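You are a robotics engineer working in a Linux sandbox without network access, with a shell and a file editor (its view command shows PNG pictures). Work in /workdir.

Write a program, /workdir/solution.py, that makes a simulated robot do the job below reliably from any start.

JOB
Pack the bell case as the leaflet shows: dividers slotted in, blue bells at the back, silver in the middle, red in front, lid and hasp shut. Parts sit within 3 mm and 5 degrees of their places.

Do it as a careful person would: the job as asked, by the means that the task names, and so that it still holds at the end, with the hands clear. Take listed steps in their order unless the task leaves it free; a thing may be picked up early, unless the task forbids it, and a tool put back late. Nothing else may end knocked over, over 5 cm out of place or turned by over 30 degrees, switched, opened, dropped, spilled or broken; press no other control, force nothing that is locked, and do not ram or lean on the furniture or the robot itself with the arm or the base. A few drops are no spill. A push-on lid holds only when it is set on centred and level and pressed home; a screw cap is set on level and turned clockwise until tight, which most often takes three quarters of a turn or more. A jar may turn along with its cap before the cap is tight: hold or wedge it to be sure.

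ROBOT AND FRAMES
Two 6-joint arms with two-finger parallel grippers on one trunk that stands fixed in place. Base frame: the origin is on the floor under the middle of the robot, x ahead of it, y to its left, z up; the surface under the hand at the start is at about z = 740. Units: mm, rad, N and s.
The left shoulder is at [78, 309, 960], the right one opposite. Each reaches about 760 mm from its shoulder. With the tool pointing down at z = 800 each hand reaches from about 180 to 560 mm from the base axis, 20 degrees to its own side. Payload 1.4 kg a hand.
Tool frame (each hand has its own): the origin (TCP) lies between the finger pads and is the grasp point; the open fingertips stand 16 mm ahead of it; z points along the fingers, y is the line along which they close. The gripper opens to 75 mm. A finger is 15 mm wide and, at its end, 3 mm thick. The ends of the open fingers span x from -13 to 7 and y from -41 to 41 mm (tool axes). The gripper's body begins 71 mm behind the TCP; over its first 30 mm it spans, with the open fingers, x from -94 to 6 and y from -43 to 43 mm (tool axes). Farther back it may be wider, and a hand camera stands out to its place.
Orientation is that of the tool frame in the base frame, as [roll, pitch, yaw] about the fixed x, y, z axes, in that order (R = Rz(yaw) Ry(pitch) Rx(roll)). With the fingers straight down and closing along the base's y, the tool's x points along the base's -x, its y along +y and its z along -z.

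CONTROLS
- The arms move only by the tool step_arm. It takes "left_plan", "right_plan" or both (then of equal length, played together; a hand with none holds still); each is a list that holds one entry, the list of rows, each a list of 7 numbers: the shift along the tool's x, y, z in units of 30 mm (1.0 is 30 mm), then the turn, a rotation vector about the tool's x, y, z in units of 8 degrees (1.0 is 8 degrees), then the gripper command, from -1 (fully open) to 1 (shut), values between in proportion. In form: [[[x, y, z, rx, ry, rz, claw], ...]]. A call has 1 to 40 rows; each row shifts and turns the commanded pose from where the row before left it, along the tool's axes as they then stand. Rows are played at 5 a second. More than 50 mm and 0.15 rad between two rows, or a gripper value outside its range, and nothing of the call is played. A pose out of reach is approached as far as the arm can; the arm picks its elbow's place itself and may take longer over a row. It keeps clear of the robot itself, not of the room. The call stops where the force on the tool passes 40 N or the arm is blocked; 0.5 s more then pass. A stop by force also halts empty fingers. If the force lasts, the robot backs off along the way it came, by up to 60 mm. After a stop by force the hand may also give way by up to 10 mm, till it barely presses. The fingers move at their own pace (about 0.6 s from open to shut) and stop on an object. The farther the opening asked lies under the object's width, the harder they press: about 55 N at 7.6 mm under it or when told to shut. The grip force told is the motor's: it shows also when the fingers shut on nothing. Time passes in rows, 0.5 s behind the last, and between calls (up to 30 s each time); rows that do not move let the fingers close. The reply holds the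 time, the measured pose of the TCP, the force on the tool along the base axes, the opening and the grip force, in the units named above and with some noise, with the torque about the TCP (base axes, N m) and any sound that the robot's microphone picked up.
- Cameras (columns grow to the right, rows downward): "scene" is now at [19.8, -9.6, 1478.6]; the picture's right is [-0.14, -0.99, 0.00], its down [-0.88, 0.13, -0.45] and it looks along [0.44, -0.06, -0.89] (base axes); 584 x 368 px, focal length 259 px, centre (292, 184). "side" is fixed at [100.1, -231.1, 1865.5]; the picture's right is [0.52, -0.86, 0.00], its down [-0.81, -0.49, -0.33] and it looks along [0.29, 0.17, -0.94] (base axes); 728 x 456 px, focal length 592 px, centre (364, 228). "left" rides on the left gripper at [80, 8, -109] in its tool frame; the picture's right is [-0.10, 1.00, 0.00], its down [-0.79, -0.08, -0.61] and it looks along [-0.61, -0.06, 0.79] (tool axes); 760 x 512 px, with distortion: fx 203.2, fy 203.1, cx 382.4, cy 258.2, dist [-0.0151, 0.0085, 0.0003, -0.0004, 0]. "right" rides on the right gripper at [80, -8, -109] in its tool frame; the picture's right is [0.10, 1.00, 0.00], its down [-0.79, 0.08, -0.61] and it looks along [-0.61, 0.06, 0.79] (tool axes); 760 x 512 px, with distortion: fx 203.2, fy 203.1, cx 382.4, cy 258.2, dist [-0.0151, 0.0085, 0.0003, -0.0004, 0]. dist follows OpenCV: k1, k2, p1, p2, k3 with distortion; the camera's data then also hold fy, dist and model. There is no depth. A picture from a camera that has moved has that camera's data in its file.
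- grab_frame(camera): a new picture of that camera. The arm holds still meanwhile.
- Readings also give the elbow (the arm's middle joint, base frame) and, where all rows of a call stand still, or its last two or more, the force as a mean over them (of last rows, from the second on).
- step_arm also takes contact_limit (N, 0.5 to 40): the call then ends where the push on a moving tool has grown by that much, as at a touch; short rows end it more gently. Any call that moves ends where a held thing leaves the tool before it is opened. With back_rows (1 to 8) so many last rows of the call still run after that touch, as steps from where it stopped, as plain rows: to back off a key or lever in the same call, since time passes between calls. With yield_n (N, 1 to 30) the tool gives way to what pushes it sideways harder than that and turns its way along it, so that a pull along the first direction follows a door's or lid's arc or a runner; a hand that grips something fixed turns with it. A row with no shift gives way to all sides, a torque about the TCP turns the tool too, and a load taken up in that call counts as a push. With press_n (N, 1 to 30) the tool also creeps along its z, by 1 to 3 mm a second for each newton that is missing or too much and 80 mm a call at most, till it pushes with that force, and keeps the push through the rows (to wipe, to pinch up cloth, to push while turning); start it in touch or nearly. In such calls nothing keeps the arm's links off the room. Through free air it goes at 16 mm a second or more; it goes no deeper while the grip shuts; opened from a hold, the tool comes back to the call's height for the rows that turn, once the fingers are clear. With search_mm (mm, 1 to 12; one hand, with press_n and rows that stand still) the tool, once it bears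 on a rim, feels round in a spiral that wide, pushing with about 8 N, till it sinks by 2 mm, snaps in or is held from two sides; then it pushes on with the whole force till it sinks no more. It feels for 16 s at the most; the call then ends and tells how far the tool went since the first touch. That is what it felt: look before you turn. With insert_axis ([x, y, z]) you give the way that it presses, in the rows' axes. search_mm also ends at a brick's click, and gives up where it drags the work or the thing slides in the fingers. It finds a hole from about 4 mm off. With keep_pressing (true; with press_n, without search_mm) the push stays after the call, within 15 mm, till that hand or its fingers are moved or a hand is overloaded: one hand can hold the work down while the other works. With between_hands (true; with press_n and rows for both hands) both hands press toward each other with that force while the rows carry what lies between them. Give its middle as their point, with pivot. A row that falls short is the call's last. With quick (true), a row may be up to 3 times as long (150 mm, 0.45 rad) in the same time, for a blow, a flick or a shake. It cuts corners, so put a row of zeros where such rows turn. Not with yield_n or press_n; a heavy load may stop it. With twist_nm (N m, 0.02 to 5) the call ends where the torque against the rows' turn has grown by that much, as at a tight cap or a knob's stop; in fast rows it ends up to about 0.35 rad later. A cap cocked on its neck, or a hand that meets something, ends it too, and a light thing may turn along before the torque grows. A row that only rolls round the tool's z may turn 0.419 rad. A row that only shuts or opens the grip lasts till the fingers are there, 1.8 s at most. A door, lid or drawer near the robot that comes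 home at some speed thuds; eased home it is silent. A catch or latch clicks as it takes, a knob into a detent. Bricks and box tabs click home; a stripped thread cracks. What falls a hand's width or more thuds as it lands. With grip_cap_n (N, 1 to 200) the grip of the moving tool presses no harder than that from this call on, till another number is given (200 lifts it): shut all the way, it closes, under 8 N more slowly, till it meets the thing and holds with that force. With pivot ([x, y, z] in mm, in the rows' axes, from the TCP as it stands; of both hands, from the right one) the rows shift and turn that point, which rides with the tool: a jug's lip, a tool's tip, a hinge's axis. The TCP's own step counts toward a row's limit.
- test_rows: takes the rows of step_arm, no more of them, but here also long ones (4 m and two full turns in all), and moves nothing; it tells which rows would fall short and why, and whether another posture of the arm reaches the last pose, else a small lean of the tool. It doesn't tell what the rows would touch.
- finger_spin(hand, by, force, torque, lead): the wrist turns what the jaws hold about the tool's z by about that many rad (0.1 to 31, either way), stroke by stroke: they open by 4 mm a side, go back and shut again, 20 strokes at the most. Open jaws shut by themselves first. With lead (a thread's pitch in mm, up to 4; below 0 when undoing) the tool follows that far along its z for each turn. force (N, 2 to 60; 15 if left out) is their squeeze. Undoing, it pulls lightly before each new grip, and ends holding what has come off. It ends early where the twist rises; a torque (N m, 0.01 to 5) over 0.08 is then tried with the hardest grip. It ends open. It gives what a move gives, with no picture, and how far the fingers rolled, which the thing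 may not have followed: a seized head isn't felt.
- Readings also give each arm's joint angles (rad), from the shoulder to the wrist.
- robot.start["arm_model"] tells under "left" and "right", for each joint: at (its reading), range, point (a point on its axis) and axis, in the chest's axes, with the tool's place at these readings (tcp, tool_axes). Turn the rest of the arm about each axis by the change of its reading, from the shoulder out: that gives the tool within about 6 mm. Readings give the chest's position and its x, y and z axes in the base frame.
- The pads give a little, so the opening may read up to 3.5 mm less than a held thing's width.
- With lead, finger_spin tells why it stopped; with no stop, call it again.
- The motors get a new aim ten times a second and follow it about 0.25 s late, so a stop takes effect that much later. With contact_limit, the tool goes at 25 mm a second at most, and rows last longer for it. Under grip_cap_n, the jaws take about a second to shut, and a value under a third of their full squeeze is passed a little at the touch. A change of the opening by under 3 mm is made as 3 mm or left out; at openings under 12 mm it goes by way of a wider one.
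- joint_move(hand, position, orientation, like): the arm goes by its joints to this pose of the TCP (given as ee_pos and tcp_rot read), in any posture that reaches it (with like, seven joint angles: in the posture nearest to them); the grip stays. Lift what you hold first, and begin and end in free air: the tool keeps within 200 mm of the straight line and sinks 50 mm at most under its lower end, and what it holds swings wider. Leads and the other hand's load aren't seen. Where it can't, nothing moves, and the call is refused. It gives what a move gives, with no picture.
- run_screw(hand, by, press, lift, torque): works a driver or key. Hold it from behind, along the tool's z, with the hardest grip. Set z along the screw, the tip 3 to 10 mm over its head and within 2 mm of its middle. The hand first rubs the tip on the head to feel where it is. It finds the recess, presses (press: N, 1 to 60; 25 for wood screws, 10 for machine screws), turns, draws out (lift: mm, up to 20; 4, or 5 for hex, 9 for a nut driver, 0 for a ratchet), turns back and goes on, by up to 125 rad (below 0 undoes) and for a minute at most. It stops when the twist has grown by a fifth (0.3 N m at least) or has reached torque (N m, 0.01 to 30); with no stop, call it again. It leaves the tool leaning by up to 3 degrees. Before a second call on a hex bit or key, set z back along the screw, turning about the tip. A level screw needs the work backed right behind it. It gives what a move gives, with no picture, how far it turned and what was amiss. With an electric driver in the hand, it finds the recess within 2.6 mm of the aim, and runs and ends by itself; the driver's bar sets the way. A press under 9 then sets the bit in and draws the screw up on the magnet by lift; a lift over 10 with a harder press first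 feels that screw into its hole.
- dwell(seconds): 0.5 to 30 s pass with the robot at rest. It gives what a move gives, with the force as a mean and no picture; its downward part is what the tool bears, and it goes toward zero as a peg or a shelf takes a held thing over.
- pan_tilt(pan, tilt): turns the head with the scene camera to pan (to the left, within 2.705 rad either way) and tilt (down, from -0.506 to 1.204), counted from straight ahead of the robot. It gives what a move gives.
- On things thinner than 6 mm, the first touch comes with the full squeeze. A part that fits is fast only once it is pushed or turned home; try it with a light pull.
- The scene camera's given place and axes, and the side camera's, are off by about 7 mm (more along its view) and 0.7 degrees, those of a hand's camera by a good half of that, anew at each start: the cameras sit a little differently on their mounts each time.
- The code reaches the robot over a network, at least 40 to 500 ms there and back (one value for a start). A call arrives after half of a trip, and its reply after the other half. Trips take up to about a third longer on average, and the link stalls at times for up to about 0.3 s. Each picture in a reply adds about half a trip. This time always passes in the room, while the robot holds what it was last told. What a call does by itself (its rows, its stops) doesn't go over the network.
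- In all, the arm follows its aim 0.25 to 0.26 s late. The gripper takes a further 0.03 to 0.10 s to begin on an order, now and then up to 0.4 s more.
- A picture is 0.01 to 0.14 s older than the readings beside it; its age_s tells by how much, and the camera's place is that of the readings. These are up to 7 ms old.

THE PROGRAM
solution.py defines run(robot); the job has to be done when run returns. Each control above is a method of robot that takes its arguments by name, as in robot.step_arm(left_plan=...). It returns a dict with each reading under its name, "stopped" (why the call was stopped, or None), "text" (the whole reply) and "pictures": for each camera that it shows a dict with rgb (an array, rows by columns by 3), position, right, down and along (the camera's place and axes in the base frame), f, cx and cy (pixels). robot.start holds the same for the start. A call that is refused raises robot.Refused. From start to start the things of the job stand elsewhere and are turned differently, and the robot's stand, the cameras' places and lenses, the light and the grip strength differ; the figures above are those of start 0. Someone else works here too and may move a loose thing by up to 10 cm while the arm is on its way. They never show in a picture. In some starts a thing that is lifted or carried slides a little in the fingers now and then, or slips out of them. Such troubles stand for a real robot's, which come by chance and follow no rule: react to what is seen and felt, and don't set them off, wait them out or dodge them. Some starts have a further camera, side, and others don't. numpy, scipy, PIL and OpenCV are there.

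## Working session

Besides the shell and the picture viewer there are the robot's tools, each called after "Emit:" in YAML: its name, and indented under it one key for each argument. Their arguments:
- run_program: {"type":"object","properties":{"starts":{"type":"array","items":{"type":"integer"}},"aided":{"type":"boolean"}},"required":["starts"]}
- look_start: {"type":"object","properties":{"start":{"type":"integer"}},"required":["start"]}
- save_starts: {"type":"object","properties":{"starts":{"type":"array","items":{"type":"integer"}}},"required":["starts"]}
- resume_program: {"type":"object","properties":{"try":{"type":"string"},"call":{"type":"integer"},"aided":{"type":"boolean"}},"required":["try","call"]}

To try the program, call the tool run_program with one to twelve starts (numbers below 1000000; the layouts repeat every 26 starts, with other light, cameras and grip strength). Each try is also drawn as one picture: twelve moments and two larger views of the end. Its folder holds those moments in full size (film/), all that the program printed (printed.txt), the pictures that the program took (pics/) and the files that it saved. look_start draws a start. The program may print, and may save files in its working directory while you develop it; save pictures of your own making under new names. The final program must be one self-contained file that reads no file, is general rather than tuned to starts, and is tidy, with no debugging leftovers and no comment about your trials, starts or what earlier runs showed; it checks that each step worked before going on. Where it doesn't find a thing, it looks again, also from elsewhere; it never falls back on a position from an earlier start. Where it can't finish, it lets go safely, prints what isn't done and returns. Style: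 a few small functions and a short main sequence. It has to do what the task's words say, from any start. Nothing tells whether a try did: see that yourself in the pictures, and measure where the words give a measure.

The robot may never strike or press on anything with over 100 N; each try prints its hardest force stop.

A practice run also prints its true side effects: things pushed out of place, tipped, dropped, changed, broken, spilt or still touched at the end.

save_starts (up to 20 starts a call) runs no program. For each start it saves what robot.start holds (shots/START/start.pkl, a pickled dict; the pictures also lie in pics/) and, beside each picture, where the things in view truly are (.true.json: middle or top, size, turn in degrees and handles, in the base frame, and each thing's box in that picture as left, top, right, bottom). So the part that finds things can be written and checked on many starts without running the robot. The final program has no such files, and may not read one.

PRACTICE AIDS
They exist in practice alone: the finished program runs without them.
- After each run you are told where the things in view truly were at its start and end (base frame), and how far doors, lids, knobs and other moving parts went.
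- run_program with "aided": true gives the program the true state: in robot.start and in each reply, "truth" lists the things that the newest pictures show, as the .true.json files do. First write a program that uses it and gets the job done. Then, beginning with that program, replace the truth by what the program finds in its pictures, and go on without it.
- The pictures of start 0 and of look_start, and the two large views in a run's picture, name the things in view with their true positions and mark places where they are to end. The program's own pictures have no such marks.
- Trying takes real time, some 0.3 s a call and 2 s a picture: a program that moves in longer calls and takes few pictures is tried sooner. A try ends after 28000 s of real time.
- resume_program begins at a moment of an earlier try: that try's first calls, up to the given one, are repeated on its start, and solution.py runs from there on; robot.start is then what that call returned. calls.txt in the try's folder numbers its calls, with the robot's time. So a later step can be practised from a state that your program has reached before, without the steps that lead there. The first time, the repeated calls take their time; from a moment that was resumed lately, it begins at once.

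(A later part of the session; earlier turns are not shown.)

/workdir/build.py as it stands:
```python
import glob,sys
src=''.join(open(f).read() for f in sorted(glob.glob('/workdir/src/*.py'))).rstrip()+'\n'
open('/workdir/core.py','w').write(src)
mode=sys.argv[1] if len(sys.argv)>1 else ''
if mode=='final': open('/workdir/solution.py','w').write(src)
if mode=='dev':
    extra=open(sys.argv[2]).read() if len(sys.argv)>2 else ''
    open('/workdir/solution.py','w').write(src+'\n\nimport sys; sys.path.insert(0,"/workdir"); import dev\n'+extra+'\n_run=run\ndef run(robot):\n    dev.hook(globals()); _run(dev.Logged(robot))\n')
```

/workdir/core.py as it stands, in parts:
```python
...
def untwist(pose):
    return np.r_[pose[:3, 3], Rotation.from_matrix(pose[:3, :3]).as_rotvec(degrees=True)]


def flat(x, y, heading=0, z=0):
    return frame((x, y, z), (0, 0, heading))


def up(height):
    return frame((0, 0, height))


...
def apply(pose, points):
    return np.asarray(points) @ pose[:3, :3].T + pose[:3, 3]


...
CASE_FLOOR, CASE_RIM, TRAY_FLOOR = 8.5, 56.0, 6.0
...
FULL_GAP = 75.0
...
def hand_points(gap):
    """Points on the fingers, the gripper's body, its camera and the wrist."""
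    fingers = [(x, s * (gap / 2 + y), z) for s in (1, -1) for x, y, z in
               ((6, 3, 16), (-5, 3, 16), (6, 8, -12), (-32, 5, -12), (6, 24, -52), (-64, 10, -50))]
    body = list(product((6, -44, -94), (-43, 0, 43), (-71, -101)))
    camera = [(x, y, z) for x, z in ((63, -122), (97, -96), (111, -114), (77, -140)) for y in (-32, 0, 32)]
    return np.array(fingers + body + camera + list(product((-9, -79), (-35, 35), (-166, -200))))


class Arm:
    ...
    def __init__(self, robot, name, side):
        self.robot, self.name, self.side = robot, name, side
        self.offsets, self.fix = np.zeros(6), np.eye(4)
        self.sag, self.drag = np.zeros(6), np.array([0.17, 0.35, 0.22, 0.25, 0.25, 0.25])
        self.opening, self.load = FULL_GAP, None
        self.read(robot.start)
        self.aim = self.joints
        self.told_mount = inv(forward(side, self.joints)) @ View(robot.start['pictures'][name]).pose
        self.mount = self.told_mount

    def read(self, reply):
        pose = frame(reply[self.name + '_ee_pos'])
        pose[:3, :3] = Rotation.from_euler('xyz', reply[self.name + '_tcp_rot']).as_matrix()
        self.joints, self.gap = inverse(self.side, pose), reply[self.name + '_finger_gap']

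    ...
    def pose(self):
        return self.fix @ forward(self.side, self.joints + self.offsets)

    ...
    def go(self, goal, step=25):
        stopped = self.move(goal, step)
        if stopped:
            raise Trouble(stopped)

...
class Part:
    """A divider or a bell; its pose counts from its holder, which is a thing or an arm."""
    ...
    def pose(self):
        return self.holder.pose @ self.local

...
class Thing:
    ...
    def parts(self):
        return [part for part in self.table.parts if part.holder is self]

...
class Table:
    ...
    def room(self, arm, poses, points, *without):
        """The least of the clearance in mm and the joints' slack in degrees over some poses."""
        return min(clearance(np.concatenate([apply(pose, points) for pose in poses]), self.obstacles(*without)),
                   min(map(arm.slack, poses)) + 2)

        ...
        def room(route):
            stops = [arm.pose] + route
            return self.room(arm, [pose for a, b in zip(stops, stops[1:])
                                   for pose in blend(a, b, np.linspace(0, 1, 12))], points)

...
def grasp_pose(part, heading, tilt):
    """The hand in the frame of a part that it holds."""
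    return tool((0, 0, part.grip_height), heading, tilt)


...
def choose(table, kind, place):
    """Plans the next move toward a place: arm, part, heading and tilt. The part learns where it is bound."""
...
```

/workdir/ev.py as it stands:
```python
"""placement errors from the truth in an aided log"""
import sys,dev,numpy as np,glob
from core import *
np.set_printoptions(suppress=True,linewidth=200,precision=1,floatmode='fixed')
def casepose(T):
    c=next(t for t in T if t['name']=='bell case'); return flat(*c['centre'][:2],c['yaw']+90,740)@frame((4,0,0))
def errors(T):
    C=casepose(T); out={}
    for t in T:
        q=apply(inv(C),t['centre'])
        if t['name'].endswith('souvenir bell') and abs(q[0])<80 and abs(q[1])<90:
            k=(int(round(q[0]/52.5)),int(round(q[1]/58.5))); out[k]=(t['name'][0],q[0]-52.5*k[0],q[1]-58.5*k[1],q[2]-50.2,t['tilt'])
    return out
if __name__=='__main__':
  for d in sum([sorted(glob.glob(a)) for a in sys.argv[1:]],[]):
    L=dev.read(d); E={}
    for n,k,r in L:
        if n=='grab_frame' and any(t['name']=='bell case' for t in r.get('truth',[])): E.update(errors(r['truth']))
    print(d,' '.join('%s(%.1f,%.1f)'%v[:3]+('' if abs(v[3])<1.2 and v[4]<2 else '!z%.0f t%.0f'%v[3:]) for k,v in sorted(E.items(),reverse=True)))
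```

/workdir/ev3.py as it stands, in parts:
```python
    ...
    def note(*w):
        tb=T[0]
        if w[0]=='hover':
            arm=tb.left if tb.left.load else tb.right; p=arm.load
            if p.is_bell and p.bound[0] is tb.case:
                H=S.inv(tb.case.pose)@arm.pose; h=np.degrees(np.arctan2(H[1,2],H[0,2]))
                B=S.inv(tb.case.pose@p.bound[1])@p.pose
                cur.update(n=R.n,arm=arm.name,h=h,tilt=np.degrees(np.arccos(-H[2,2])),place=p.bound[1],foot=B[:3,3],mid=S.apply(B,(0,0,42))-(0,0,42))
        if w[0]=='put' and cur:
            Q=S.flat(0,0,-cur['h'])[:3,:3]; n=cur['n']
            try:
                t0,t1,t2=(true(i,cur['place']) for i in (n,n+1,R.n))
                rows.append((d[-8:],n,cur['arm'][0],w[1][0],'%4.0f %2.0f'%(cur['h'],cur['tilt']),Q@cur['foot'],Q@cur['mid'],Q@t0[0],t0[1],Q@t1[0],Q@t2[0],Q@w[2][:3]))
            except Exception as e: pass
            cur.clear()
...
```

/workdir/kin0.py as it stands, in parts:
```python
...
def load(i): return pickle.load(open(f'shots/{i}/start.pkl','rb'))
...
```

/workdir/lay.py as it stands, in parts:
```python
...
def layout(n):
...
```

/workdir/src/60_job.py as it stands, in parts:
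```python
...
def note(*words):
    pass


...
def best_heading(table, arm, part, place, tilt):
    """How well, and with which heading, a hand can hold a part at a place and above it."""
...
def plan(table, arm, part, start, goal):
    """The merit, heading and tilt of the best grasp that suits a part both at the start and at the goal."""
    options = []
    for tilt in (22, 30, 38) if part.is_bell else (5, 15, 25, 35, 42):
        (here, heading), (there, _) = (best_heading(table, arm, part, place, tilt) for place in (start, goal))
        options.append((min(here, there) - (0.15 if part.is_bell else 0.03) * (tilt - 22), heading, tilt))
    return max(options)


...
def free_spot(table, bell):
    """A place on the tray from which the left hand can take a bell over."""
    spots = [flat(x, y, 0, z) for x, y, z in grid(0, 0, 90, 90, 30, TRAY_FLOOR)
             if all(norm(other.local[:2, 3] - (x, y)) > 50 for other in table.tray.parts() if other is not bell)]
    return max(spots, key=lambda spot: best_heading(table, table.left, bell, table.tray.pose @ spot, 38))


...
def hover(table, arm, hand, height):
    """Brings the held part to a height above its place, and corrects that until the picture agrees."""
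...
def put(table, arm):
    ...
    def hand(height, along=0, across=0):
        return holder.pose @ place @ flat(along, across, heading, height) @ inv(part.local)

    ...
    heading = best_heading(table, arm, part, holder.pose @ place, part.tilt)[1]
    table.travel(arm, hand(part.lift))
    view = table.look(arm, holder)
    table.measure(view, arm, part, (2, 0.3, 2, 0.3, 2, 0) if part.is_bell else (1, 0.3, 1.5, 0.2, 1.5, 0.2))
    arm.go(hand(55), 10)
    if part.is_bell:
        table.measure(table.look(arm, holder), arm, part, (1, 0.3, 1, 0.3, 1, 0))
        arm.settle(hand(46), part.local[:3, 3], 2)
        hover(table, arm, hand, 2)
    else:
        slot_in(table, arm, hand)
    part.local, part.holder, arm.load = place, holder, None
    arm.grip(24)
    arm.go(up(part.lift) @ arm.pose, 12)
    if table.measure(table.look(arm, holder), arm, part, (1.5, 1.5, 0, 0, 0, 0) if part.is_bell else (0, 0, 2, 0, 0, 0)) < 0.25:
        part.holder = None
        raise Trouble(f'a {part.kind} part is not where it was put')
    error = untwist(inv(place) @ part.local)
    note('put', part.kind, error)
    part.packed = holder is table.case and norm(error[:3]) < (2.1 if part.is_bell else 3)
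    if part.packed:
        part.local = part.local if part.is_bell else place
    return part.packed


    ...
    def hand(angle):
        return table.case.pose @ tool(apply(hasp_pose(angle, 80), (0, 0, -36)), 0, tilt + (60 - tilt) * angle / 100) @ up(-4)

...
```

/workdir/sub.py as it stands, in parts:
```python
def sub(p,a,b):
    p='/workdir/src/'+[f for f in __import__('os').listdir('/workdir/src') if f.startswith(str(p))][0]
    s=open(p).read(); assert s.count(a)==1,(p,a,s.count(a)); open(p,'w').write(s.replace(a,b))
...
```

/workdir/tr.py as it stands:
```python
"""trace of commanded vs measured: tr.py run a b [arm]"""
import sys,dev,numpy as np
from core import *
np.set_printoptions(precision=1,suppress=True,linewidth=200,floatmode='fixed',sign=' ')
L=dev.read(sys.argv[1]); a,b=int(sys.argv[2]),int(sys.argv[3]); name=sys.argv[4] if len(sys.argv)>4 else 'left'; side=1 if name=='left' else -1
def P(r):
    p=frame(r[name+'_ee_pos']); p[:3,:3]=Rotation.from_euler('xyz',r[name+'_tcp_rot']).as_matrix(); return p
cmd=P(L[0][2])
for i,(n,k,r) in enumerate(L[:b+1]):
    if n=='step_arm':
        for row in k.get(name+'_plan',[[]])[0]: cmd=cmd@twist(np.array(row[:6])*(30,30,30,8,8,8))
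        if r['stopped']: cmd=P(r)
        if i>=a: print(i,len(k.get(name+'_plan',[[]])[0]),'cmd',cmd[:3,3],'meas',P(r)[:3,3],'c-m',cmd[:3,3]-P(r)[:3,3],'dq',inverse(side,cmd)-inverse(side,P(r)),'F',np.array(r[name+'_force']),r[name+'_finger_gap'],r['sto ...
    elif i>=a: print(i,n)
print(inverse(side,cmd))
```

```bash
cd /workdir && cat > g_servo.py <<'E'
import pickle,numpy as np,glob,sys
np.set_printoptions(precision=1,suppress=True,linewidth=200,floatmode='fixed',sign=' ')
O=sum([pickle.load(open(f,'rb')) for f in glob.glob(sys.argv[1]+'/servo.pkl')],[])
for m in dict.fromkeys(o[2] for o in O):
    for k,nm in ((3,'first'),(4,'second')):
        S=[np.array(o[k]) for o in O if o[2]==m]
        print(m,nm,'iters',[len(s)-1 for s in S],'mean %.1f'%np.mean([len(s)-1 for s in S]),'start',np.sqrt(np.mean([s[0]**2 for s in S],0)),'worst later',np.max([np.abs(s[1:]).max(0) for s in S if len(s)>1],0))
E
python3 g_servo.py 'runs/021*'
```

```text
cart first iters [0, 6, 5, 3, 4, 0, 1, 4, 0, 0, 2, 1, 3, 3, 0, 0, 4, 0, 1, 3, 2, 7, 4, 2] mean 2.3 start [ 2.0  1.0  1.4] worst later [ 7.0  1.9  5.0]
cart second iters [2, 2, 1, 1, 5, 1, 3, 4, 1, 3, 0, 1, 3, 5, 5, 1, 9, 8, 2, 2, 1, 1, 0, 2] mean 2.6 start [ 1.3  0.9  1.0] worst later [ 2.1  1.6  2.3]
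124 first iters [0, 2, 5, 9, 2, 2, 2, 5, 2, 3, 1, 0, 1, 2, 0, 3, 0, 2, 0, 3, 3, 3, 0, 2] mean 2.2 start [ 2.0  1.6  2.0] worst later [ 17.2  25.8   8.3]
124 second iters [1, 1, 0, 6, 1, 1, 2, 9, 2, 4, 1, 2, 1, 9, 1, 1, 7, 1, 2, 5, 1, 6, 2, 4] mean 2.9 start [ 3.8  2.2  1.8] worst later [ 7.9  2.5  5.0]
123 first iters [3, 1, 2, 6, 0, 1, 1, 3, 0, 3, 1, 3, 2, 2, 2, 0, 0, 1, 2, 1, 4, 0, 2, 6] mean 1.9 start [ 1.8  1.1  1.0] worst later [ 4.7  1.2  3.6]
123 second iters [0, 0, 2, 8, 0, 4, 2, 2, 2, 3, 8, 1, 1, 0, 3, 5, 2, 5, 1, 2, 0, 5, 3, 0] mean 2.5 start [ 1.1  0.9  0.8] worst later [ 4.5  1.3  2.6]
134 first iters [4, 1, 2, 9, 2, 4, 8, 8, 2, 0, 2, 1, 1, 6, 3, 6, 3, 5, 0, 3, 4, 0, 2, 1] mean 3.2 start [ 1.1  1.4  1.5] worst later [ 4.2  4.0  2.6]
134 second iters [1, 0, 1, 8, 2, 1, 0, 2, 0, 6, 0, 3, 3, 4, 1, 1, 7, 8, 0, 5, 0, 4, 0, 1] mean 2.4 start [ 1.5  1.3  1.0] worst later [  8.1  18.3   6.6]
```

```bash
cd /workdir && python3 - <<'E'
s=open('ev3.py').read()
s=s.replace("        if w[0]=='hover':","""        if w[0]=='grip': cur.clear(); cur['pending']=1
        if w[0]=='travel' and cur.get('pending'):
            arm=tb.left if tb.left.load else tb.right
            if arm.load: cur['prior']=arm.load.local.copy()
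            cur['pending']=0
        if w[0]=='hover':""")
s=s.replace("cur.update(n=R.n,","cur.update(corr=S.untwist(S.inv(cur['prior'])@p.local),n=R.n,")
s=s.replace("if w[0]=='put' and cur:","if w[0]=='put' and 'n' in cur:")
s=s.replace("Q@w[2][:3]))","Q@w[2][:3],cur['corr'],cur['place'][:2,3]))")
s+="\npickle.dump(rows,open('ev3_%s.pkl'%sys.argv[1].split('/')[-1].replace('*',''),'wb'))\n"
open('ev3.py','w').write(s)
E
export OMP_NUM_THREADS=1 OPENBLAS_NUM_THREADS=1; (python3 ev3.py runs/020_start21 runs/020_start1 > v/e1.txt &  python3 ev3.py runs/020_start7 runs/020_start9 > v/e2.txt; wait); python3 - <<'E'
import pickle,glob,numpy as np
np.set_printoptions(precision=2,suppress=True,linewidth=200,floatmode='fixed',sign=' ')
R=sum([pickle.load(open(f,'rb')) for f in glob.glob('/workdir/ev3_020*.pkl')],[])
y=np.array([r[9][0]-r[5][0] for r in R]); ym=np.array([r[11][0]-r[5][0] for r in R]); c=np.array([r[12] for r in R]); tilt=np.array([float(r[4].split()[1]) for r in R]); X=np.array([r[13][0] for r in R])
print(len(R),'corr mean',c.mean(0),'sd',c.std(0))
for nm,A in (('c',np.c_[c[:,0]*0+1,c[:,0]]),('c,z',np.c_[c[:,0]*0+1,c[:,0],c[:,2]]),('tilt',np.c_[tilt*0+1,tilt-33]),('all',np.c_[tilt*0+1,c[:,0],c[:,2],tilt-33,X/52.5])):
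    for t in (y,ym):
        b=np.linalg.lstsq(A,t,rcond=None)[0]; print(nm,b,(t-A@b).std().round(2))
for k in dict.fromkeys((r[0],r[2]) for r in R):
    m=np.array([(r[0],r[2])==k for r in R]); print(k,m.sum(),'err',y[m].mean().round(2),y[m].std().round(2),'corr',c[m].mean(0))
E
```

```text
60 corr mean [ 1.30  0.18 -0.38  0.09 -0.81 -0.00] sd [ 0.86  0.35  0.67  0.22  0.45  0.00]
c [-1.12 -0.42] 0.8
c [-0.98 -0.41] 0.53
c,z [-1.20 -0.49 -0.47] 0.74
c,z [-1.01 -0.44 -0.22] 0.51
tilt [-1.67 -0.08] 0.82
tilt [-1.53 -0.10] 0.51
all [-1.37 -0.21 -0.24 -0.04 -0.40] 0.67
all [-1.30 -0.19 -0.17 -0.07 -0.15] 0.44
('0_start7', 'l') 9 err -2.12 0.7 corr [ 1.45 -0.29 -0.04 -0.22 -0.60  0.00]
('0_start7', 'r') 7 err -1.5 0.68 corr [ 1.41  0.25 -0.76  0.16 -0.79 -0.00]
('0_start9', 'l') 13 err -2.3 0.54 corr [ 1.18  0.25  0.22  0.10 -0.98  0.00]
('0_start9', 'r') 4 err -0.96 1.14 corr [ 0.63  0.28 -1.31  0.14 -0.74 -0.00]
('_start21', 'r') 17 err -1.59 0.76 corr [ 1.69  0.37 -0.72  0.22 -0.91 -0.00]
('0_start1', 'l') 3 err -1.57 0.57 corr [ 0.80  0.08 -0.12 -0.02 -0.48 -0.00]
('0_start1', 'r') 7 err -0.65 0.5 corr [ 0.90  0.12 -0.32  0.09 -0.73 -0.00]
```

```bash
cd /workdir && cat sub.py lay.py && python3 - <<'E'
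from sub import *
sub(40,"((6, 3, 16), (-5, 3, 16), (6, 8, -12), (-32, 5, -12), (6, 24, -52), (-64, 10, -50))]","((6, 3, 16), (-5, 3, 16), (6, 8, -12), (-40, 8, -12), (6, 24, -52), (-94, 26, -56))]")
sub(40,"        self.opening, self.load = FULL_GAP, None\n","        self.opening, self.load, self.shortfall = FULL_GAP, None, 1.5\n")
sub(60,"for tilt in (22, 30, 38) if part.is_bell","for tilt in (24, 32, 40) if part.is_bell")
sub(60,"best_heading(table, table.left, bell, table.tray.pose @ spot, 38))","best_heading(table, table.left, bell, table.tray.pose @ spot, 40))")
sub(60,"""        hover(table, arm, hand, 2)
""","""        arm.go(hand(9, arm.shortfall), 10)
        hover(table, arm, lambda height: hand(height, arm.shortfall), 3.5)
""")
sub(60,"return holder.pose @ place @ flat(along, across, heading, height) @ inv(part.local)","return holder.pose @ place @ flat(0, 0, heading, height) @ flat(along, across) @ inv(part.local)")
sub(60,"""    part.local, part.holder, arm.load = place, holder, None
""","""    expected = inv(holder.pose @ place) @ part.pose
    part.local, part.holder, arm.load = place, holder, None
""")
sub(60,"""    note('put', part.kind, error)
""","""    if part.is_bell and holder is table.case:
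        short = apply(flat(0, 0, -heading), expected[:3, 3] - error[:3])[0]
        arm.shortfall += 0.4 * (np.clip(short, -0.5, 3.5) - arm.shortfall)
    note('put', part.kind, error, arm.shortfall)
""")
E
python3 build.py dev; grep -n "def put" -A42 src/60_job.py
```

```text
def sub(p,a,b):
    p='/workdir/src/'+[f for f in __import__('os').listdir('/workdir/src') if f.startswith(str(p))][0]
    s=open(p).read(); assert s.count(a)==1,(p,a,s.count(a)); open(p,'w').write(s.replace(a,b))
def between(p,a,b,new):
    p='/workdir/src/'+[f for f in __import__('os').listdir('/workdir/src') if f.startswith(str(p))][0]
    s=open(p).read(); assert s.count(a)==1,(p,a,s.count(a)); i=s.index(a); j=s.index(b,i) if b else len(s); open(p,'w').write(s[:i]+new+s[j:])
import json,pickle,numpy as np,core
from core import *
class Fake:
    def __init__(s,n): s.start=pickle.load(open(f'/workdir/shots/{n}/start.pkl','rb'))
def truth(n):
    import glob
    out={}
    for f in sorted(glob.glob(f'/workdir/shots/{n}/pics/*.true.json')):
        for t in json.load(open(f))['things']: out[(t['name'],tuple(t['centre']))]=t
    return list(out.values())
def layout(n):
    T=truth(n); tb=Table(Fake(n))
    def g(name): return next(t for t in T if t['name']==name)
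    c=g('bell case'); h=(c['yaw']+90+180)%360-180; tb.state[tb.case.slots]=[*apply(flat(*c['centre'][:2],h),(4,0,0))[:2],h]
    D=[t for t in T if t['name'].endswith(' divider')]; tb.state[tb.rack.slots]=[*np.mean([t['centre'] for t in D],0)[:2],(D[0]['yaw']+180)%180-90]
    B=[t for t in T if t['name'].endswith('souvenir bell')]; tb.state[tb.tray.slots]=[*np.mean([t['centre'] for t in B],0)[:2],(np.median([(t['yaw']+45)%90 for t in B])-45)]
    for t in T:
        if t['name'].endswith('souvenir bell'):
            q=apply(inv(tb.tray.pose),t['centre']); tb.parts.append(Part(t['name'].split()[0],tb.tray,flat(q[0],q[1],0,6)))
    return tb
186:def put(table, arm):
187-    """Sets the held part down where it is bound; tells whether it is packed."""
188-    def hand(height, along=0, across=0):
189-        return holder.pose @ place @ flat(0, 0, heading, height) @ flat(along, across) @ inv(part.local)
190-
191-    part, (holder, place) = arm.load, arm.load.bound
192-    heading = best_heading(table, arm, part, holder.pose @ place, part.tilt)[1]
193-    table.travel(arm, hand(part.lift))
194-    view = table.look(arm, holder)
195-    table.measure(view, arm, part, (2, 0.3, 2, 0.3, 2, 0) if part.is_bell else (1, 0.3, 1.5, 0.2, 1.5, 0.2))
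196-    arm.go(hand(55), 10)
197-    if part.is_bell:
198-        table.measure(table.look(arm, holder), arm, part, (1, 0.3, 1, 0.3, 1, 0))
199-        arm.settle(hand(46), part.local[:3, 3], 2)
200-        arm.go(hand(9, arm.shortfall), 10)
201-        hover(table, arm, lambda height: hand(height, arm.shortfall), 3.5)
202-    else:
203-        slot_in(table, arm, hand)
204-    expected = inv(holder.pose @ place) @ part.pose
205-    part.local, part.holder, arm.load = place, holder, None
206-    arm.grip(24)
207-    arm.go(up(part.lift) @ arm.pose, 12)
208-    if table.measure(table.look(arm, holder), arm, part, (1.5, 1.5, 0, 0, 0, 0) if part.is_bell else (0, 0, 2, 0, 0, 0)) < 0.25:
209-        part.holder = None
210-        raise Trouble(f'a {part.kind} part is not where it was put')
211-    error = untwist(inv(place) @ part.local)
212-    if part.is_bell and holder is table.case:
213-        short = apply(flat(0, 0, -heading), expected[:3, 3] - error[:3])[0]
214-        arm.shortfall += 0.4 * (np.clip(short, -0.5, 3.5) - arm.shortfall)
215-    note('put', part.kind, error, arm.shortfall)
216-    part.packed = holder is table.case and norm(error[:3]) < (2.1 if part.is_bell else 3)
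217-    if part.packed:
218-        part.local = part.local if part.is_bell else place
219-    return part.packed
220-
221-
222-def pack(table, kind, place):
223-    for _ in range(4):
224-        if not any(arm.load for arm in table.arms):
225-            pick(table, *choose(table, kind, place))
226-        if put(table, table.left if table.left.load else table.right):
227-            return
228-    raise Trouble(f'a {kind} part does not sit in its place')
```

```bash
cd /workdir && cat > t5.py <<'E'
import sys,time
from lay import *
def plan_all(n):
    tb=layout(n)
    for x in (26.25,-26.25): tb.parts.append(Part('long',tb.case,flat(x,0,90,CASE_FLOOR))); tb.parts[-1].packed=True
    for y in (-29.25,29.25): tb.parts.append(Part('short',tb.case,flat(0,y,0,CASE_FLOOR))); tb.parts[-1].packed=True
    out=[]
    for colour,x in (('blue',52.5),('silver',0),('red',-52.5)):
        for y in (58.5,0,-58.5):
            place=flat(x,y,0,CASE_FLOOR)
            for hop in range(4):
                arm,part,h,t=choose(tb,colour,place); holder,pl=part.bound
                a=best_heading(tb,arm,part,part.pose,t); b=best_heading(tb,arm,part,holder.pose@pl,t)
                r=lambda P,hh: tb.room(arm,[P@grasp_pose(part,hh,t),up(48)@P@grasp_pose(part,hh,t),up(96)@P@grasp_pose(part,hh,t)],hand_points(26),part)
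                out.append('%s%s%d:%.0f/%.0f'%('>' if holder is not tb.case else '',arm.name[0],t,min(r(part.pose,a[1]),30),min(r(holder.pose@pl,b[1]),30)))
                part.holder,part.local=holder,pl
                if holder is tb.case: part.packed=True; break
    print(n,' '.join(out),flush=True)
for n in sys.argv[1:]: plan_all(int(n))
E
export OMP_NUM_THREADS=1 OPENBLAS_NUM_THREADS=1; time (python3 t5.py 0 1 2 3 4 5 6 7 8 9 10 11 12 > v/p1.txt & python3 t5.py 13 14 15 16 17 18 19 20 21 22 23 24 25 > v/p2.txt; wait); cat v/p1.txt v/p2.txt
```

```text
0 l40:22/12 r40:22/12 r40:15/6 r32:17/12 r24:27/13 r24:13/13 r24:30/11 r24:14/13 r24:25/13
1 l40:22/12 l40:16/12 r40:16/12 l24:16/13 r40:16/12 r24:30/13 r40:18/12 r32:14/12 r24:14/13
2 r40:22/12 r40:16/12 l40:12/9 r24:25/12 r24:30/13 r24:16/13 r24:30/13 r24:25/13 r24:17/13
3 l40:19/12 l40:22/12 r40:22/12 l24:26/13 r32:17/11 r24:30/13 r40:22/10 r32:16/11 r24:28/13
4 l40:19/12 l40:22/12 >r24:17/16 l40:22/11 l24:17/13 l32:19/12 >r24:16/16 l24:16/13 l24:27/13 l32:11/12 r40:30/12
5 l40:19/12 l40:22/12 >r24:16/15 l40:17/6 l24:17/13 l32:13/12 r40:22/12 r40:25/10 r32:14/12 r24:30/11
6 l40:18/12 r40:22/12 r40:22/12 r32:27/12 r24:27/13 r24:16/13 r24:30/11 r24:16/13 r24:30/13
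7 l40:22/12 l40:13/12 l40:22/9 r40:22/12 r32:18/12 r24:30/12 r40:20/12 r24:16/13 r24:14/13
8 l40:22/12 r40:22/12 r40:22/12 r32:27/11 r24:28/13 r24:15/13 r32:27/12 r24:30/13 r24:12/13
9 l40:19/12 l40:22/12 r40:22/11 l24:16/13 r40:22/12 r32:27/12 r40:26/12 r32:16/12 r24:30/13
10 r40:22/12 r40:22/12 r40:22/12 r32:27/12 r24:30/13 r24:16/13 r24:30/11 r24:30/13 r24:16/13
11 l40:22/12 r40:16/12 r40:14/12 r40:17/12 r24:14/12 r24:27/13 r32:30/11 r24:14/13 r24:25/13
12 l40:18/12 l40:22/12 >r24:16/18 l40:18/6 l24:16/13 l40:22/12 r40:22/12 l24:12/13 r40:30/12 r32:18/12
13 l40:18/12 r40:21/9 r40:22/12 r40:22/11 r32:22/12 r24:23/13 r32:27/12 r24:15/13 r24:30/13
14 r40:22/12 r40:16/12 r40:22/12 r24:25/11 r24:30/13 r24:16/13 r24:30/11 r24:27/13 r24:19/13
15 l40:19/12 l40:18/12 r40:16/10 r40:22/11 r32:18/12 r24:30/13 r32:27/11 r24:17/13 r24:28/13
16 r40:14/9 r40:18/12 r40:15/12 r32:16/12 r32:22/12 r24:27/13 r24:30/11 r24:16/13 r24:25/13
17 l40:17/12 l40:22/12 r40:22/9 l24:16/13 r40:22/11 r32:27/12 l24:12/13 r32:30/11 r24:13/13
18 l40:22/12 >r24:17/15 l40:17/12 r40:22/9 r40:22/10 r40:22/12 r32:27/12 r32:27/12 r24:16/13 r24:30/13
19 l40:18/12 l40:22/12 >r32:16/17 l40:17/12 l24:16/13 l40:22/12 r32:21/11 l24:12/13 r40:30/12 r32:16/12
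20 r40:22/12 r40:16/12 r40:22/12 r24:25/11 r24:16/13 r24:30/13 r24:30/11 r24:16/13 r24:25/13
21 l40:18/12 r40:18/12 r40:16/12 r32:25/12 r24:30/13 r24:16/13 r24:30/11 r24:17/13 r24:14/13
22 r40:22/12 r40:16/12 r40:22/12 r24:25/11 r24:30/13 r24:16/13 r24:30/12 r24:25/13 r24:16/13
23 r40:22/12 r40:18/12 l40:22/6 r32:22/12 r24:30/13 r24:13/13 r24:30/11 r24:18/13 r24:14/13
24 l40:22/12 l40:19/12 r32:16/9 l24:16/13 r40:22/12 r32:27/12 l24:27/13 r40:27/12 r32:17/12
25 l40:22/12 r40:22/12 r40:14/12 r40:20/12 r32:21/12 r24:28/13 r32:27/12 r24:17/13 r24:28/13
real	1m41.680s
user	3m10.959s
sys	0m0.176s
```

Emit:
run_program:
  starts: [9,0,4,12]
  aided: true

```text
start 9: the program ran to its end; ended at 660 s after 391 calls; force stops 0; side effects: none; picture: runs/022_start9/film.png
truly, at the start (base frame, mm): bell case middle [423.0, 152.0, 768.0], turned -89.0 degrees; long divider middle [459.0, 454.0, 767.0], turned -77.0 degrees; short divider middle [381.0, 436.0, 767.0], turned -77.0 degrees; long divider middle [420.0, 445.0, 767.0], turned -77.0 degrees; short divider middle [342.0, 427.0, 767.0], turned -77.0 degrees; blue souvenir bell middle [460.0, -140.0, 788.0], turned 90.0 degrees; blue souvenir bell middle [310.0, -215.0, 788.0], turned 90.0 degrees; blue souvenir bell middle [385.0, -65.0, 788.0], turned 90.0 degrees; silver souvenir bell middle [310.0, -65.0, 788.0], turned 90.0 degrees; silver souvenir bell middle [460.0, -215.0, 788.0], turned 90.0 degrees; silver souvenir bell middle [385.0, -140.0, 788.0], turned 90.0 degrees; red souvenir bell middle [385.0, -215.0, 788.0], turned 90.0 degrees; red souvenir bell middle [460.0, -65.0, 788.0], turned 90.0 degrees; red souvenir bell middle [310.0, -140.0, 788.0], turned 90.0 degrees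; brass hasp middle [557.0, 154.0, 991.0], turned to 80.0 degrees (shut 0.0, open 100.0); bell case lid middle [561.0, 154.0, 877.0], turned to 100.0 degrees (shut 0.0, open 100.0)
truly, at the end (base frame, mm): bell case middle [424.0, 152.0, 768.0], turned -89.0 degrees; long divider middle [401.0, 151.0, 769.0], turned 91.0 degrees; short divider middle [427.0, 122.0, 769.0], turned -179.0 degrees; long divider middle [454.0, 152.0, 769.0], turned 91.0 degrees; short divider middle [426.0, 181.0, 769.0], turned -179.0 degrees; blue souvenir bell middle [481.0, 94.0, 790.0], turned 28.0 degrees; blue souvenir bell middle [478.0, 211.0, 790.0], turned 144.0 degrees; blue souvenir bell middle [479.0, 153.0, 790.0], turned 127.0 degrees; silver souvenir bell middle [430.0, 207.0, 790.0], turned 126.0 degrees; silver souvenir bell middle [460.0, -215.0, 788.0], turned 90.0 degrees; silver souvenir bell middle [385.0, -140.0, 788.0], turned 90.0 degrees; red souvenir bell middle [385.0, -215.0, 788.0], turned 90.0 degrees; red souvenir bell middle [460.0, -65.0, 788.0], turned 90.0 degrees; red souvenir bell middle [310.0, -140.0, 788.0], turned 90.0 degrees; divider tray middle [400.0, 440.0, 753.0], turned -77.0 degrees; souvenir bell tray middle [385.0, -140.0, 747.0], turned -90.0 degrees
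truly, parts that move: brass hasp turns from 0 (shut) to 100 (open) degrees: 80 at the start, 80 to 80 on the way, 80 at the end; bell case lid turns from 0 (shut) to 100 (open) degrees: 100 at the start, 100 to 100 on the way, 100 at the end
176 a divider does not find its slots [array([423., 115., 839.]), array([ 238., -480.,  960.])]
288 stopped in row 7 (right hand): the held thing left the tool; the commanded pose is now the measured one [array([241., 483., 957.]), array([ 455., -146.,  889.])]
310 stopped in row 9 (right hand): the held thing left the tool; the commanded pose is now the measured one [array([241., 483., 957.]), array([ 454., -146.,  904.])]
378 stopped in row 6 (left hand): the held thing left the tool; the commanded pose is now the measured one [array([427., 207., 821.]), array([ 244., -482.,  962.])]
not done: a silver bell was not found

start 0: the program ran to its end; ended at 392 s after 241 calls; force stops 0; side effects: none; picture: runs/022_start0/film.png
truly, at the start (base frame, mm): bell case middle [443.0, 59.0, 768.0], turned -86.0 degrees; long divider middle [447.0, 333.0, 767.0], turned -101.0 degrees; short divider middle [368.0, 349.0, 767.0], turned -101.0 degrees; long divider middle [407.0, 341.0, 767.0], turned -101.0 degrees; short divider middle [329.0, 357.0, 767.0], turned -101.0 degrees; blue souvenir bell middle [463.0, -222.0, 788.0], turned 93.0 degrees; blue souvenir bell middle [317.0, -305.0, 788.0], turned 93.0 degrees; blue souvenir bell middle [383.0, -151.0, 788.0], turned 93.0 degrees; silver souvenir bell middle [309.0, -156.0, 788.0], turned 93.0 degrees; silver souvenir bell middle [467.0, -297.0, 788.0], turned 93.0 degrees; silver souvenir bell middle [388.0, -226.0, 788.0], turned 93.0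 degrees; red souvenir bell middle [403.0, -311.0, 788.0], turned -112.0 degrees; red souvenir bell middle [458.0, -147.0, 788.0], turned 93.0 degrees; red souvenir bell middle [313.0, -231.0, 788.0], turned 93.0 degrees; divider tray middle [388.0, 345.0, 753.0], turned -101.0 degrees; souvenir bell tray middle [388.0, -226.0, 747.0], turned -87.0 degrees
truly, at the end (base frame, mm): bell case middle [444.0, 59.0, 768.0], turned -86.0 degrees; long divider middle [421.0, 57.0, 769.0], turned 95.0 degrees; short divider middle [450.0, 30.0, 769.0], turned -176.0 degrees; long divider middle [474.0, 61.0, 769.0], turned 95.0 degrees; short divider middle [445.0, 88.0, 769.0], turned -176.0 degrees; blue souvenir bell middle [463.0, -222.0, 788.0], turned 93.0 degrees; blue souvenir bell middle [317.0, -305.0, 788.0], turned 94.0 degrees; blue souvenir bell middle [495.0, 122.0, 790.0], turned 142.0 degrees; silver souvenir bell middle [309.0, -156.0, 788.0], turned 93.0 degrees; silver souvenir bell middle [467.0, -297.0, 788.0], turned 93.0 degrees; silver souvenir bell middle [388.0, -226.0, 788.0], turned 93.0 degrees; red souvenir bell middle [403.0, -311.0, 788.0], turned -112.0 degrees; red souvenir bell middle [458.0, -147.0, 788.0], turned 93.0 degrees; red souvenir bell middle [313.0, -231.0, 788.0], turned 93.0 degrees; divider tray middle [387.0, 345.0, 753.0], turned -101.0 degrees; souvenir bell tray middle [388.0, -226.0, 747.0], turned -87.0 degrees
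truly, parts that move: bell case lid turns from 0 (shut) to 100 (open) degrees: 100 at the start, 100 to 100 on the way, 100 at the end; brass hasp turns from 0 (shut) to 100 (open) degrees: 80 at the start, 80 to 80 on the way, 80 at the end
207 the right arm fell short [array([240., 482., 963.]), array([ 323., -309.,  830.])]
218 the right arm fell short [array([240., 483., 963.]), array([ 321., -309.,  831.])]
229 the right arm fell short [array([240., 483., 963.]), array([ 321., -308.,  831.])]
240 the right arm fell short [array([240., 483., 963.]), array([ 321., -308.,  829.])]
not done: the right arm fell short

start 4: the program ran to its end; ended at 824 s after 447 calls; force stops 0; side effects: none; picture: runs/022_start4/film.png
truly, at the start (base frame, mm): bell case middle [503.0, 170.0, 768.0], turned -83.0 degrees; long divider middle [515.0, 441.0, 767.0], turned -88.0 degrees; short divider middle [435.0, 438.0, 767.0], turned -88.0 degrees; long divider middle [475.0, 440.0, 767.0], turned -88.0 degrees; short divider middle [395.0, 437.0, 767.0], turned -88.0 degrees; blue souvenir bell middle [511.0, -118.0, 788.0], turned 86.0 degrees; blue souvenir bell middle [357.0, -183.0, 788.0], turned 86.0 degrees; blue souvenir bell middle [441.0, -38.0, 788.0], turned 86.0 degrees; silver souvenir bell middle [367.0, -33.0, 788.0], turned 86.0 degrees; silver souvenir bell middle [506.0, -193.0, 788.0], turned 86.0 degrees; silver souvenir bell middle [436.0, -113.0, 788.0], turned 86.0 degrees; red souvenir bell middle [431.0, -188.0, 788.0], turned 86.0 degrees; red souvenir bell middle [516.0, -43.0, 788.0], turned 86.0 degrees; red souvenir bell middle [362.0, -108.0, 788.0], turned 86.0 degrees; brass hasp middle [636.0, 188.0, 991.0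], turned to 80.0 degrees (shut 0.0, open 100.0); bell case lid middle [640.0, 188.0, 877.0], turned to 100.0 degrees (shut 0.0, open 100.0)
truly, at the end (base frame, mm): bell case middle [503.0, 170.0, 768.0], turned -83.0 degrees; long divider middle [480.0, 168.0, 769.0], turned 97.0 degrees; short divider middle [510.0, 142.0, 769.0], turned -173.0 degrees; long divider middle [532.0, 174.0, 769.0], turned 97.0 degrees; short divider middle [502.0, 200.0, 769.0], turned -173.0 degrees; blue souvenir bell middle [565.0, 120.0, 790.0], turned 118.0 degrees; blue souvenir bell middle [550.0, 236.0, 790.0], turned 145.0 degrees; blue souvenir bell middle [559.0, 178.0, 790.0], turned 121.0 degrees; silver souvenir bell middle [499.0, 228.0, 790.0], turned 109.0 degrees; silver souvenir bell middle [515.0, 113.0, 790.0], turned 97.0 degrees; silver souvenir bell middle [507.0, 171.0, 790.0], turned 109.0 degrees; red souvenir bell middle [462.0, 106.0, 790.0], turned 98.0 degrees; red souvenir bell middle [454.0, 165.0, 790.0], turned 113.0 degrees; red souvenir bell middle [448.0, 222.0, 790.0], turned 109.0 degrees; divider tray middle [452.0, 439.0, 753.0], turned -88.0 degrees; brass hasp middle [419.0, 159.0, 783.0], turned to 0.0 degrees (shut 0.0, open 100.0)
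truly, parts that move: brass hasp turns from 0 (shut) to 100 (open) degrees: 80 at the start, -0 to 80.1 on the way, 0 at the end; bell case lid turns from 0 (shut) to 100 (open) degrees: 100 at the start, -0 to 100 on the way, -0 at the end

start 12: the program ran to its end; ended at 769 s after 462 calls; force stops 0; side effects: none; picture: runs/022_start12/film.png
truly, at the start (base frame, mm): bell case middle [506.0, 139.0, 768.0], turned -76.0 degrees; long divider middle [497.0, 394.0, 767.0], turned -86.0 degrees; short divider middle [417.0, 389.0, 767.0], turned -86.0 degrees; long divider middle [457.0, 391.0, 767.0], turned -86.0 degrees; short divider middle [377.0, 386.0, 767.0], turned -86.0 degrees; blue souvenir bell middle [510.0, -140.0, 788.0], turned 90.0 degrees; blue souvenir bell middle [360.0, -215.0, 788.0], turned 90.0 degrees; blue souvenir bell middle [435.0, -65.0, 788.0], turned 90.0 degrees; silver souvenir bell middle [360.0, -65.0, 788.0], turned 90.0 degrees; silver souvenir bell middle [510.0, -215.0, 788.0], turned 90.0 degrees; silver souvenir bell middle [435.0, -140.0, 788.0], turned 90.0 degrees; red souvenir bell middle [435.0, -215.0, 788.0], turned 90.0 degrees; red souvenir bell middle [510.0, -65.0, 788.0], turned 90.0 degrees; red souvenir bell middle [360.0, -140.0, 788.0], turned 90.0 degrees; brass hasp middle [636.0, 173.0, 991.0], turned to 80.0 degrees (shut 0.0, open 100.0); bell case lid middle [639.0, 174.0, 877.0], turned to 100.0 degrees (shut 0.0, open 100.0)
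truly, at the end (base frame, mm): bell case middle [506.0, 139.0, 768.0], turned -76.0 degrees; long divider middle [484.0, 134.0, 769.0], turned 104.0 degrees; short divider middle [517.0, 112.0, 769.0], turned -166.0 degrees; long divider middle [535.0, 147.0, 769.0], turned 104.0 degrees; short divider middle [502.0, 168.0, 769.0], turned -166.0 degrees; blue souvenir bell middle [575.0, 97.0, 790.0], turned 117.0 degrees; blue souvenir bell middle [546.0, 210.0, 790.0], turned 153.0 degrees; blue souvenir bell middle [559.0, 153.0, 790.0], turned 141.0 degrees; silver souvenir bell middle [496.0, 198.0, 790.0], turned 129.0 degrees; silver souvenir bell middle [525.0, 84.0, 790.0], turned 116.0 degrees; silver souvenir bell middle [511.0, 141.0, 790.0], turned 152.0 degrees; red souvenir bell middle [474.0, 71.0, 790.0], turned 129.0 degrees; red souvenir bell middle [460.0, 126.0, 790.0], turned 116.0 degrees; red souvenir bell middle [446.0, 184.0, 790.0], turned 129.0 degrees; divider tray middle [436.0, 390.0, 753.0], turned -86.0 degrees; brass hasp middle [424.0, 118.0, 783.0], turned to 0.0 degrees (shut 0.0, open 100.0)
truly, parts that move: brass hasp turns from 0 (shut) to 100 (open) degrees: 80 at the start, -0 to 80.1 on the way, 0 at the end; bell case lid turns from 0 (shut) to 100 (open) degrees: 100 at the start, -0 to 100 on the way, -0 at the end
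```

```bash
cd /workdir && python3 ev.py 'runs/022*'; for s in 9 0 4 12; do echo == $s; grep -h "put \(blue\|silver\|red\)" runs/022_start$s/notes.txt | cut -c1-40,50-; done; awk '$1>=120 && $1<=200' runs/022_start9/notes.txt | grep -v spot | cut -c1-120
```

```text
runs/022_start0 b(-1.2,0.8)
runs/022_start12 b(-0.5,0.7) b(-1.7,0.8) b(0.3,1.1) s(0.6,1.2) s(1.3,0.7) s(1.1,0.5) r(1.2,-0.3) r(0.7,-1.5) r(1.0,0.3)
runs/022_start4 b(-1.8,1.3) b(0.1,1.1) b(-1.1,1.3) s(-0.9,-0.4) s(0.1,0.5) s(1.0,0.5) r(0.2,-0.2) r(-0.7,1.0) r(0.0,-0.0)
runs/022_start9 b(-1.5,-0.5) b(-1.5,0.0) b(-0.5,-0.5) s(3.0,-3.6)
== 9
256 put blue [-0.4 -0.7  0.0  0.0  0.0  
278 put blue [-0.9  0.8  0.0  0.0  0.0  
361 put blue [ 0.1 -0.2  0.0  0.0  0.0  
== 0
201 put blue [-0.4  0.6  0.0  0.0  0.0  
== 4
157 put blue [-0.5  0.9  0.0  0.0  0.0  
178 put blue [0.7 0.3 0.0 0.0 0.0 0.0] 1
207 put blue [0.9 0.3 0.0 0.0 0.0 0.0] 1
234 put blue [-0.8  0.3  0.0  0.0  0.0  
261 put silver [ 0.1 -0.4  0.0  0.0  0.056
293 put silver [0.1 0.3 0.0 0.0 0.0 0.0]
323 put silver [1.8 1.0 0.0 0.0 0.0 0.0]
350 put silver [0.8 0.4 0.0 0.0 0.0 0.0]
375 put red [ 0.7 -0.0  0.0  0.0  0.0  0
404 put red [-0.2  1.2  0.0  0.0  0.0  0
428 put red [-0.3  0.0  0.0  0.0  0.0  0
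== 12
184 put blue [ 0.4 -0.3  0.0  0.0  0.0  
211 put blue [-0.7  0.3  0.0  0.0  0.0  
236 put blue [1.4 0.4 0.0 0.0 0.0 0.0] 1
261 put blue [0.0 0.9 0.0 0.0 0.0 0.0] 1
283 put silver [-0.6  1.7  0.0  0.0  0.030
324 put silver [1.3 0.5 0.0 0.0 0.0 0.0]
352 put silver [1.0 0.2 0.0 0.0 0.0 0.0]
382 put red [-1.1 -0.1  0.0  0.0  0.0  0
417 put red [ 1.1 -1.3  0.0  0.0  0.0  0
443 put red [0.3 0.2 0.0 0.0 0.0 0.0] 1.
122 look left case 0.69 [-1.1  0.5 -0.2  0.2 -0.1 -0.2] 3.15
122 hover [1.2 0.7 0.7]
124 look left case 0.68 [-0.9  0.9 -0.1  0.1 -0.1 -0.2] 3.09
124 hover [0.2 1.2 1.0]
131 look left case 0.68 [-0.9  0.5 -0.5  0.1 -0.1 -0.1] 2.47
131 hover [0.5 0.1 1.2]
132 down 36 [ 0.7 -0.1 47.7  0.1 -0.0 -0.1]
133 down 26 [-0.2  0.3 40.2  0.2 -0.0 -0.3]
139 look left case 0.70 [-1.0  0.4 -0.2  0.1 -0.1 -0.1] 2.05
139 hover [ 0.5 -0.2  0.7]
140 down 36 [ 1.3 -0.3 47.7 -0.1 -0.5  0.0]
141 down 26 [ 1.1 -0.5 46.9 -0.1 -0.6 -0.1]
152 look left case 0.69 [-1.1  0.5 -0.4  0.1 -0.1 -0.1] 2.50
152 hover [0.3 0.0 0.2]
153 down 36 [ 1.0  1.1 47.5 -0.2 -0.4  0.0]
154 down 26 [-0.2  0.7 45.1 -0.2 -0.5 -0.1]
161 look left case 0.68 [-0.3 -0.5 -0.4  0.1 -0.1  0.1] 0.97
161 hover [-0.8 -1.0  1.0]
163 look left case 0.69 [-0.0 -0.9 -0.4  0.1 -0.1  0.1] 1.68
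163 hover [-0.5 -1.0  1.2]
173 look left case 0.68 [ 0.2 -1.2 -0.6  0.2 -0.1  0.1] 3.06
173 hover [-0.3  0.7 -1.5]
174 down 36 [ 2.2  0.7 47.4  0.2 -0.5 -0.0]
175 down 26 [ 0.8  0.2 45.0  0.2 -0.7 -0.3]
176 TROUBLE a divider does not find its slots
177 travel left 1 19.22 15
181 travel left 1 13.84 11.84
183 look left case 0.67 [-0.4 -0.7 -0.1  0.1 -0.0  0.0] 0.19
183 measure short 0.53 [-0.3  0.1 -0.4  0.0 -0.3 -0.0]
186 look left case 0.68 [ 0.1  0.8 -0.3  0.1 -0.0 -0.1] 0.93
186 hover [ 0.1  0.3 -1.3]
187 down 36 [-2.1  0.8 36.1  0.1  0.4 -0.1]
188 down 15 [-1.0  1.0 13.6  0.1  0.5  0.0]
189 down -3 [-1.1  0.4  5.9  0.2  0.3 -0.1]
190 down -10 [-0.3  1.3  5.0 -0.3  0.7 -0.1]
191 down -10 [-1.1 -1.1  4.2 -0.6  0.3 -0.3]
192 down -20 [ 0.7  1.2  2.8  0.1  0.9 -0.1]
193 down -20 [-0.7 -1.2  3.1 -0.4  0.1 -0.2]
197 look left case 0.71 [-0.6  0.2 -0.5  0.1 -0.0 -0.1] 1.16
197 measure short 0.84 [0.0 0.0 1.6 0.0 0.0 0.0]
197 put short [0.0 0.0 1.6 0.0 0.0 0.0] 1.50
197 plan left 12.33 0 15
197 travel left 1 28.92 15
199 look left rack 0.63 [-1.3  1.4  1.2 -0.2 -0.8 -0.1] 10.75
199 measure short 0.87 [0.2 0.0 0.0 0.0 0.0 0.0]
```

```bash
cd /workdir && awk '$1>=196 && $1<=208' runs/022_start0/notes.txt | grep -v spot | cut -c1-120; python3 - <<'E'
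import dev
L=dev.read('runs/022_start0')
print(L[207][2]['text'])
E
python3 tr.py runs/022_start0 203 207 right
```

```text
198 look left case 0.68 [ 0.0 -1.4  0.7  0.2 -0.3 -0.0] 4.74
198 hover [-0.3 -0.7  0.4]
201 look left case 0.72 [-0.2  1.1 -0.5 -0.2 -0.1 -0.1] 2.51
201 measure blue 0.46 [-0.4  0.6  0.0  0.0  0.0  0.0]
201 put blue [-0.4  0.6  0.0  0.0  0.0  0.0] 1.78
201 plan right 8.61 -12 40
201 travel left 1 18.48 15
202 travel right 1 19.04 15
204 look right tray 0.58 [ 1.3  6.1 -1.3  0.7  0.1 -0.1] 12.98
204 measure blue 0.69 [-0.1  0.3  0.0  0.0  0.0  0.0]
206 measure blue 0.71 [-0.4  1.2 -0.1  0.0  0.0  0.0]
207 TROUBLE the right arm fell short
clock: 323.2
left_ee_pos: [234.1, 482.8, 963.6]
left_tcp_rot: [3.121, -0.028, 3.1]
left_force: [-1.4, -1.4, 0.4]
left_wrist_torque: [-0.01, -0.04, 0.04]
left_finger_gap: 24.2
left_grip_force: 0.1
left_joint angles: [-0.672, 0.052, 0.0, 1.843, 1.255, 1.604, -0.716]
left_elbow: [86.0, 321.0, 1224.0]
right_ee_pos: [320.3, -305.5, 829.9]
right_tcp_rot: [-3.081, 0.691, 3.038]
right_force: [-0.3, 0.2, 1.7]
right_wrist_torque: [-0.02, 0.06, 0.02]
right_finger_gap: 25.7
right_grip_force: 0.0
right_joint angles: [0.063, -0.225, 0.0, 2.798, -0.106, 1.738, 0.131]
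right_elbow: [21.0, -302.0, 1217.2]
right hand out of reach, approached as far as the arm can: row 8 (row 8: the arm would meet the robot's body; short by 4.0 mm and 0.0 rad)
right joints allow a turn about the tool's z of: [1.92, -2.269]
chest position: [-0.1, -0.1, 960.0]
chest axes: [[1.0, 0.0, 0.0], [0.0, 1.0, 0.0], [0.0, 0.0, 1.0]]
head pan, tilt: [0.099, 1.08]
203 12 cmd [ 321.8 -312.4  913.2] meas [ 320.8 -312.9  914.3] c-m [ 1.0  0.5 -1.1] dq [ 0.3  0.4  0.1 -0.4  0.4  0.2] F [ 1.3 -1.0  1.2] 25.7 
204 grab_frame
205 8 cmd [ 319.0 -306.8  847.4] meas [ 319.8 -307.3  849.4] c-m [-0.8  0.5 -2.0] dq [ 0.4  0.2  0.4 -0.6  0.5  0.2] F [-0.6 -0.5  0.8] 25.7 
206 grab_frame
207 9 cmd [ 317.6 -305.9  822.4] meas [ 320.3 -305.5  829.9] c-m [-2.7 -0.4 -7.5] dq [ 0.3  1.5  1.4 -2.8  0.5  0.1] F [-0.3  0.2  1.7] 25.7 
[  3.9 -11.4 161.6  -8.8 100.0   7.5]
```

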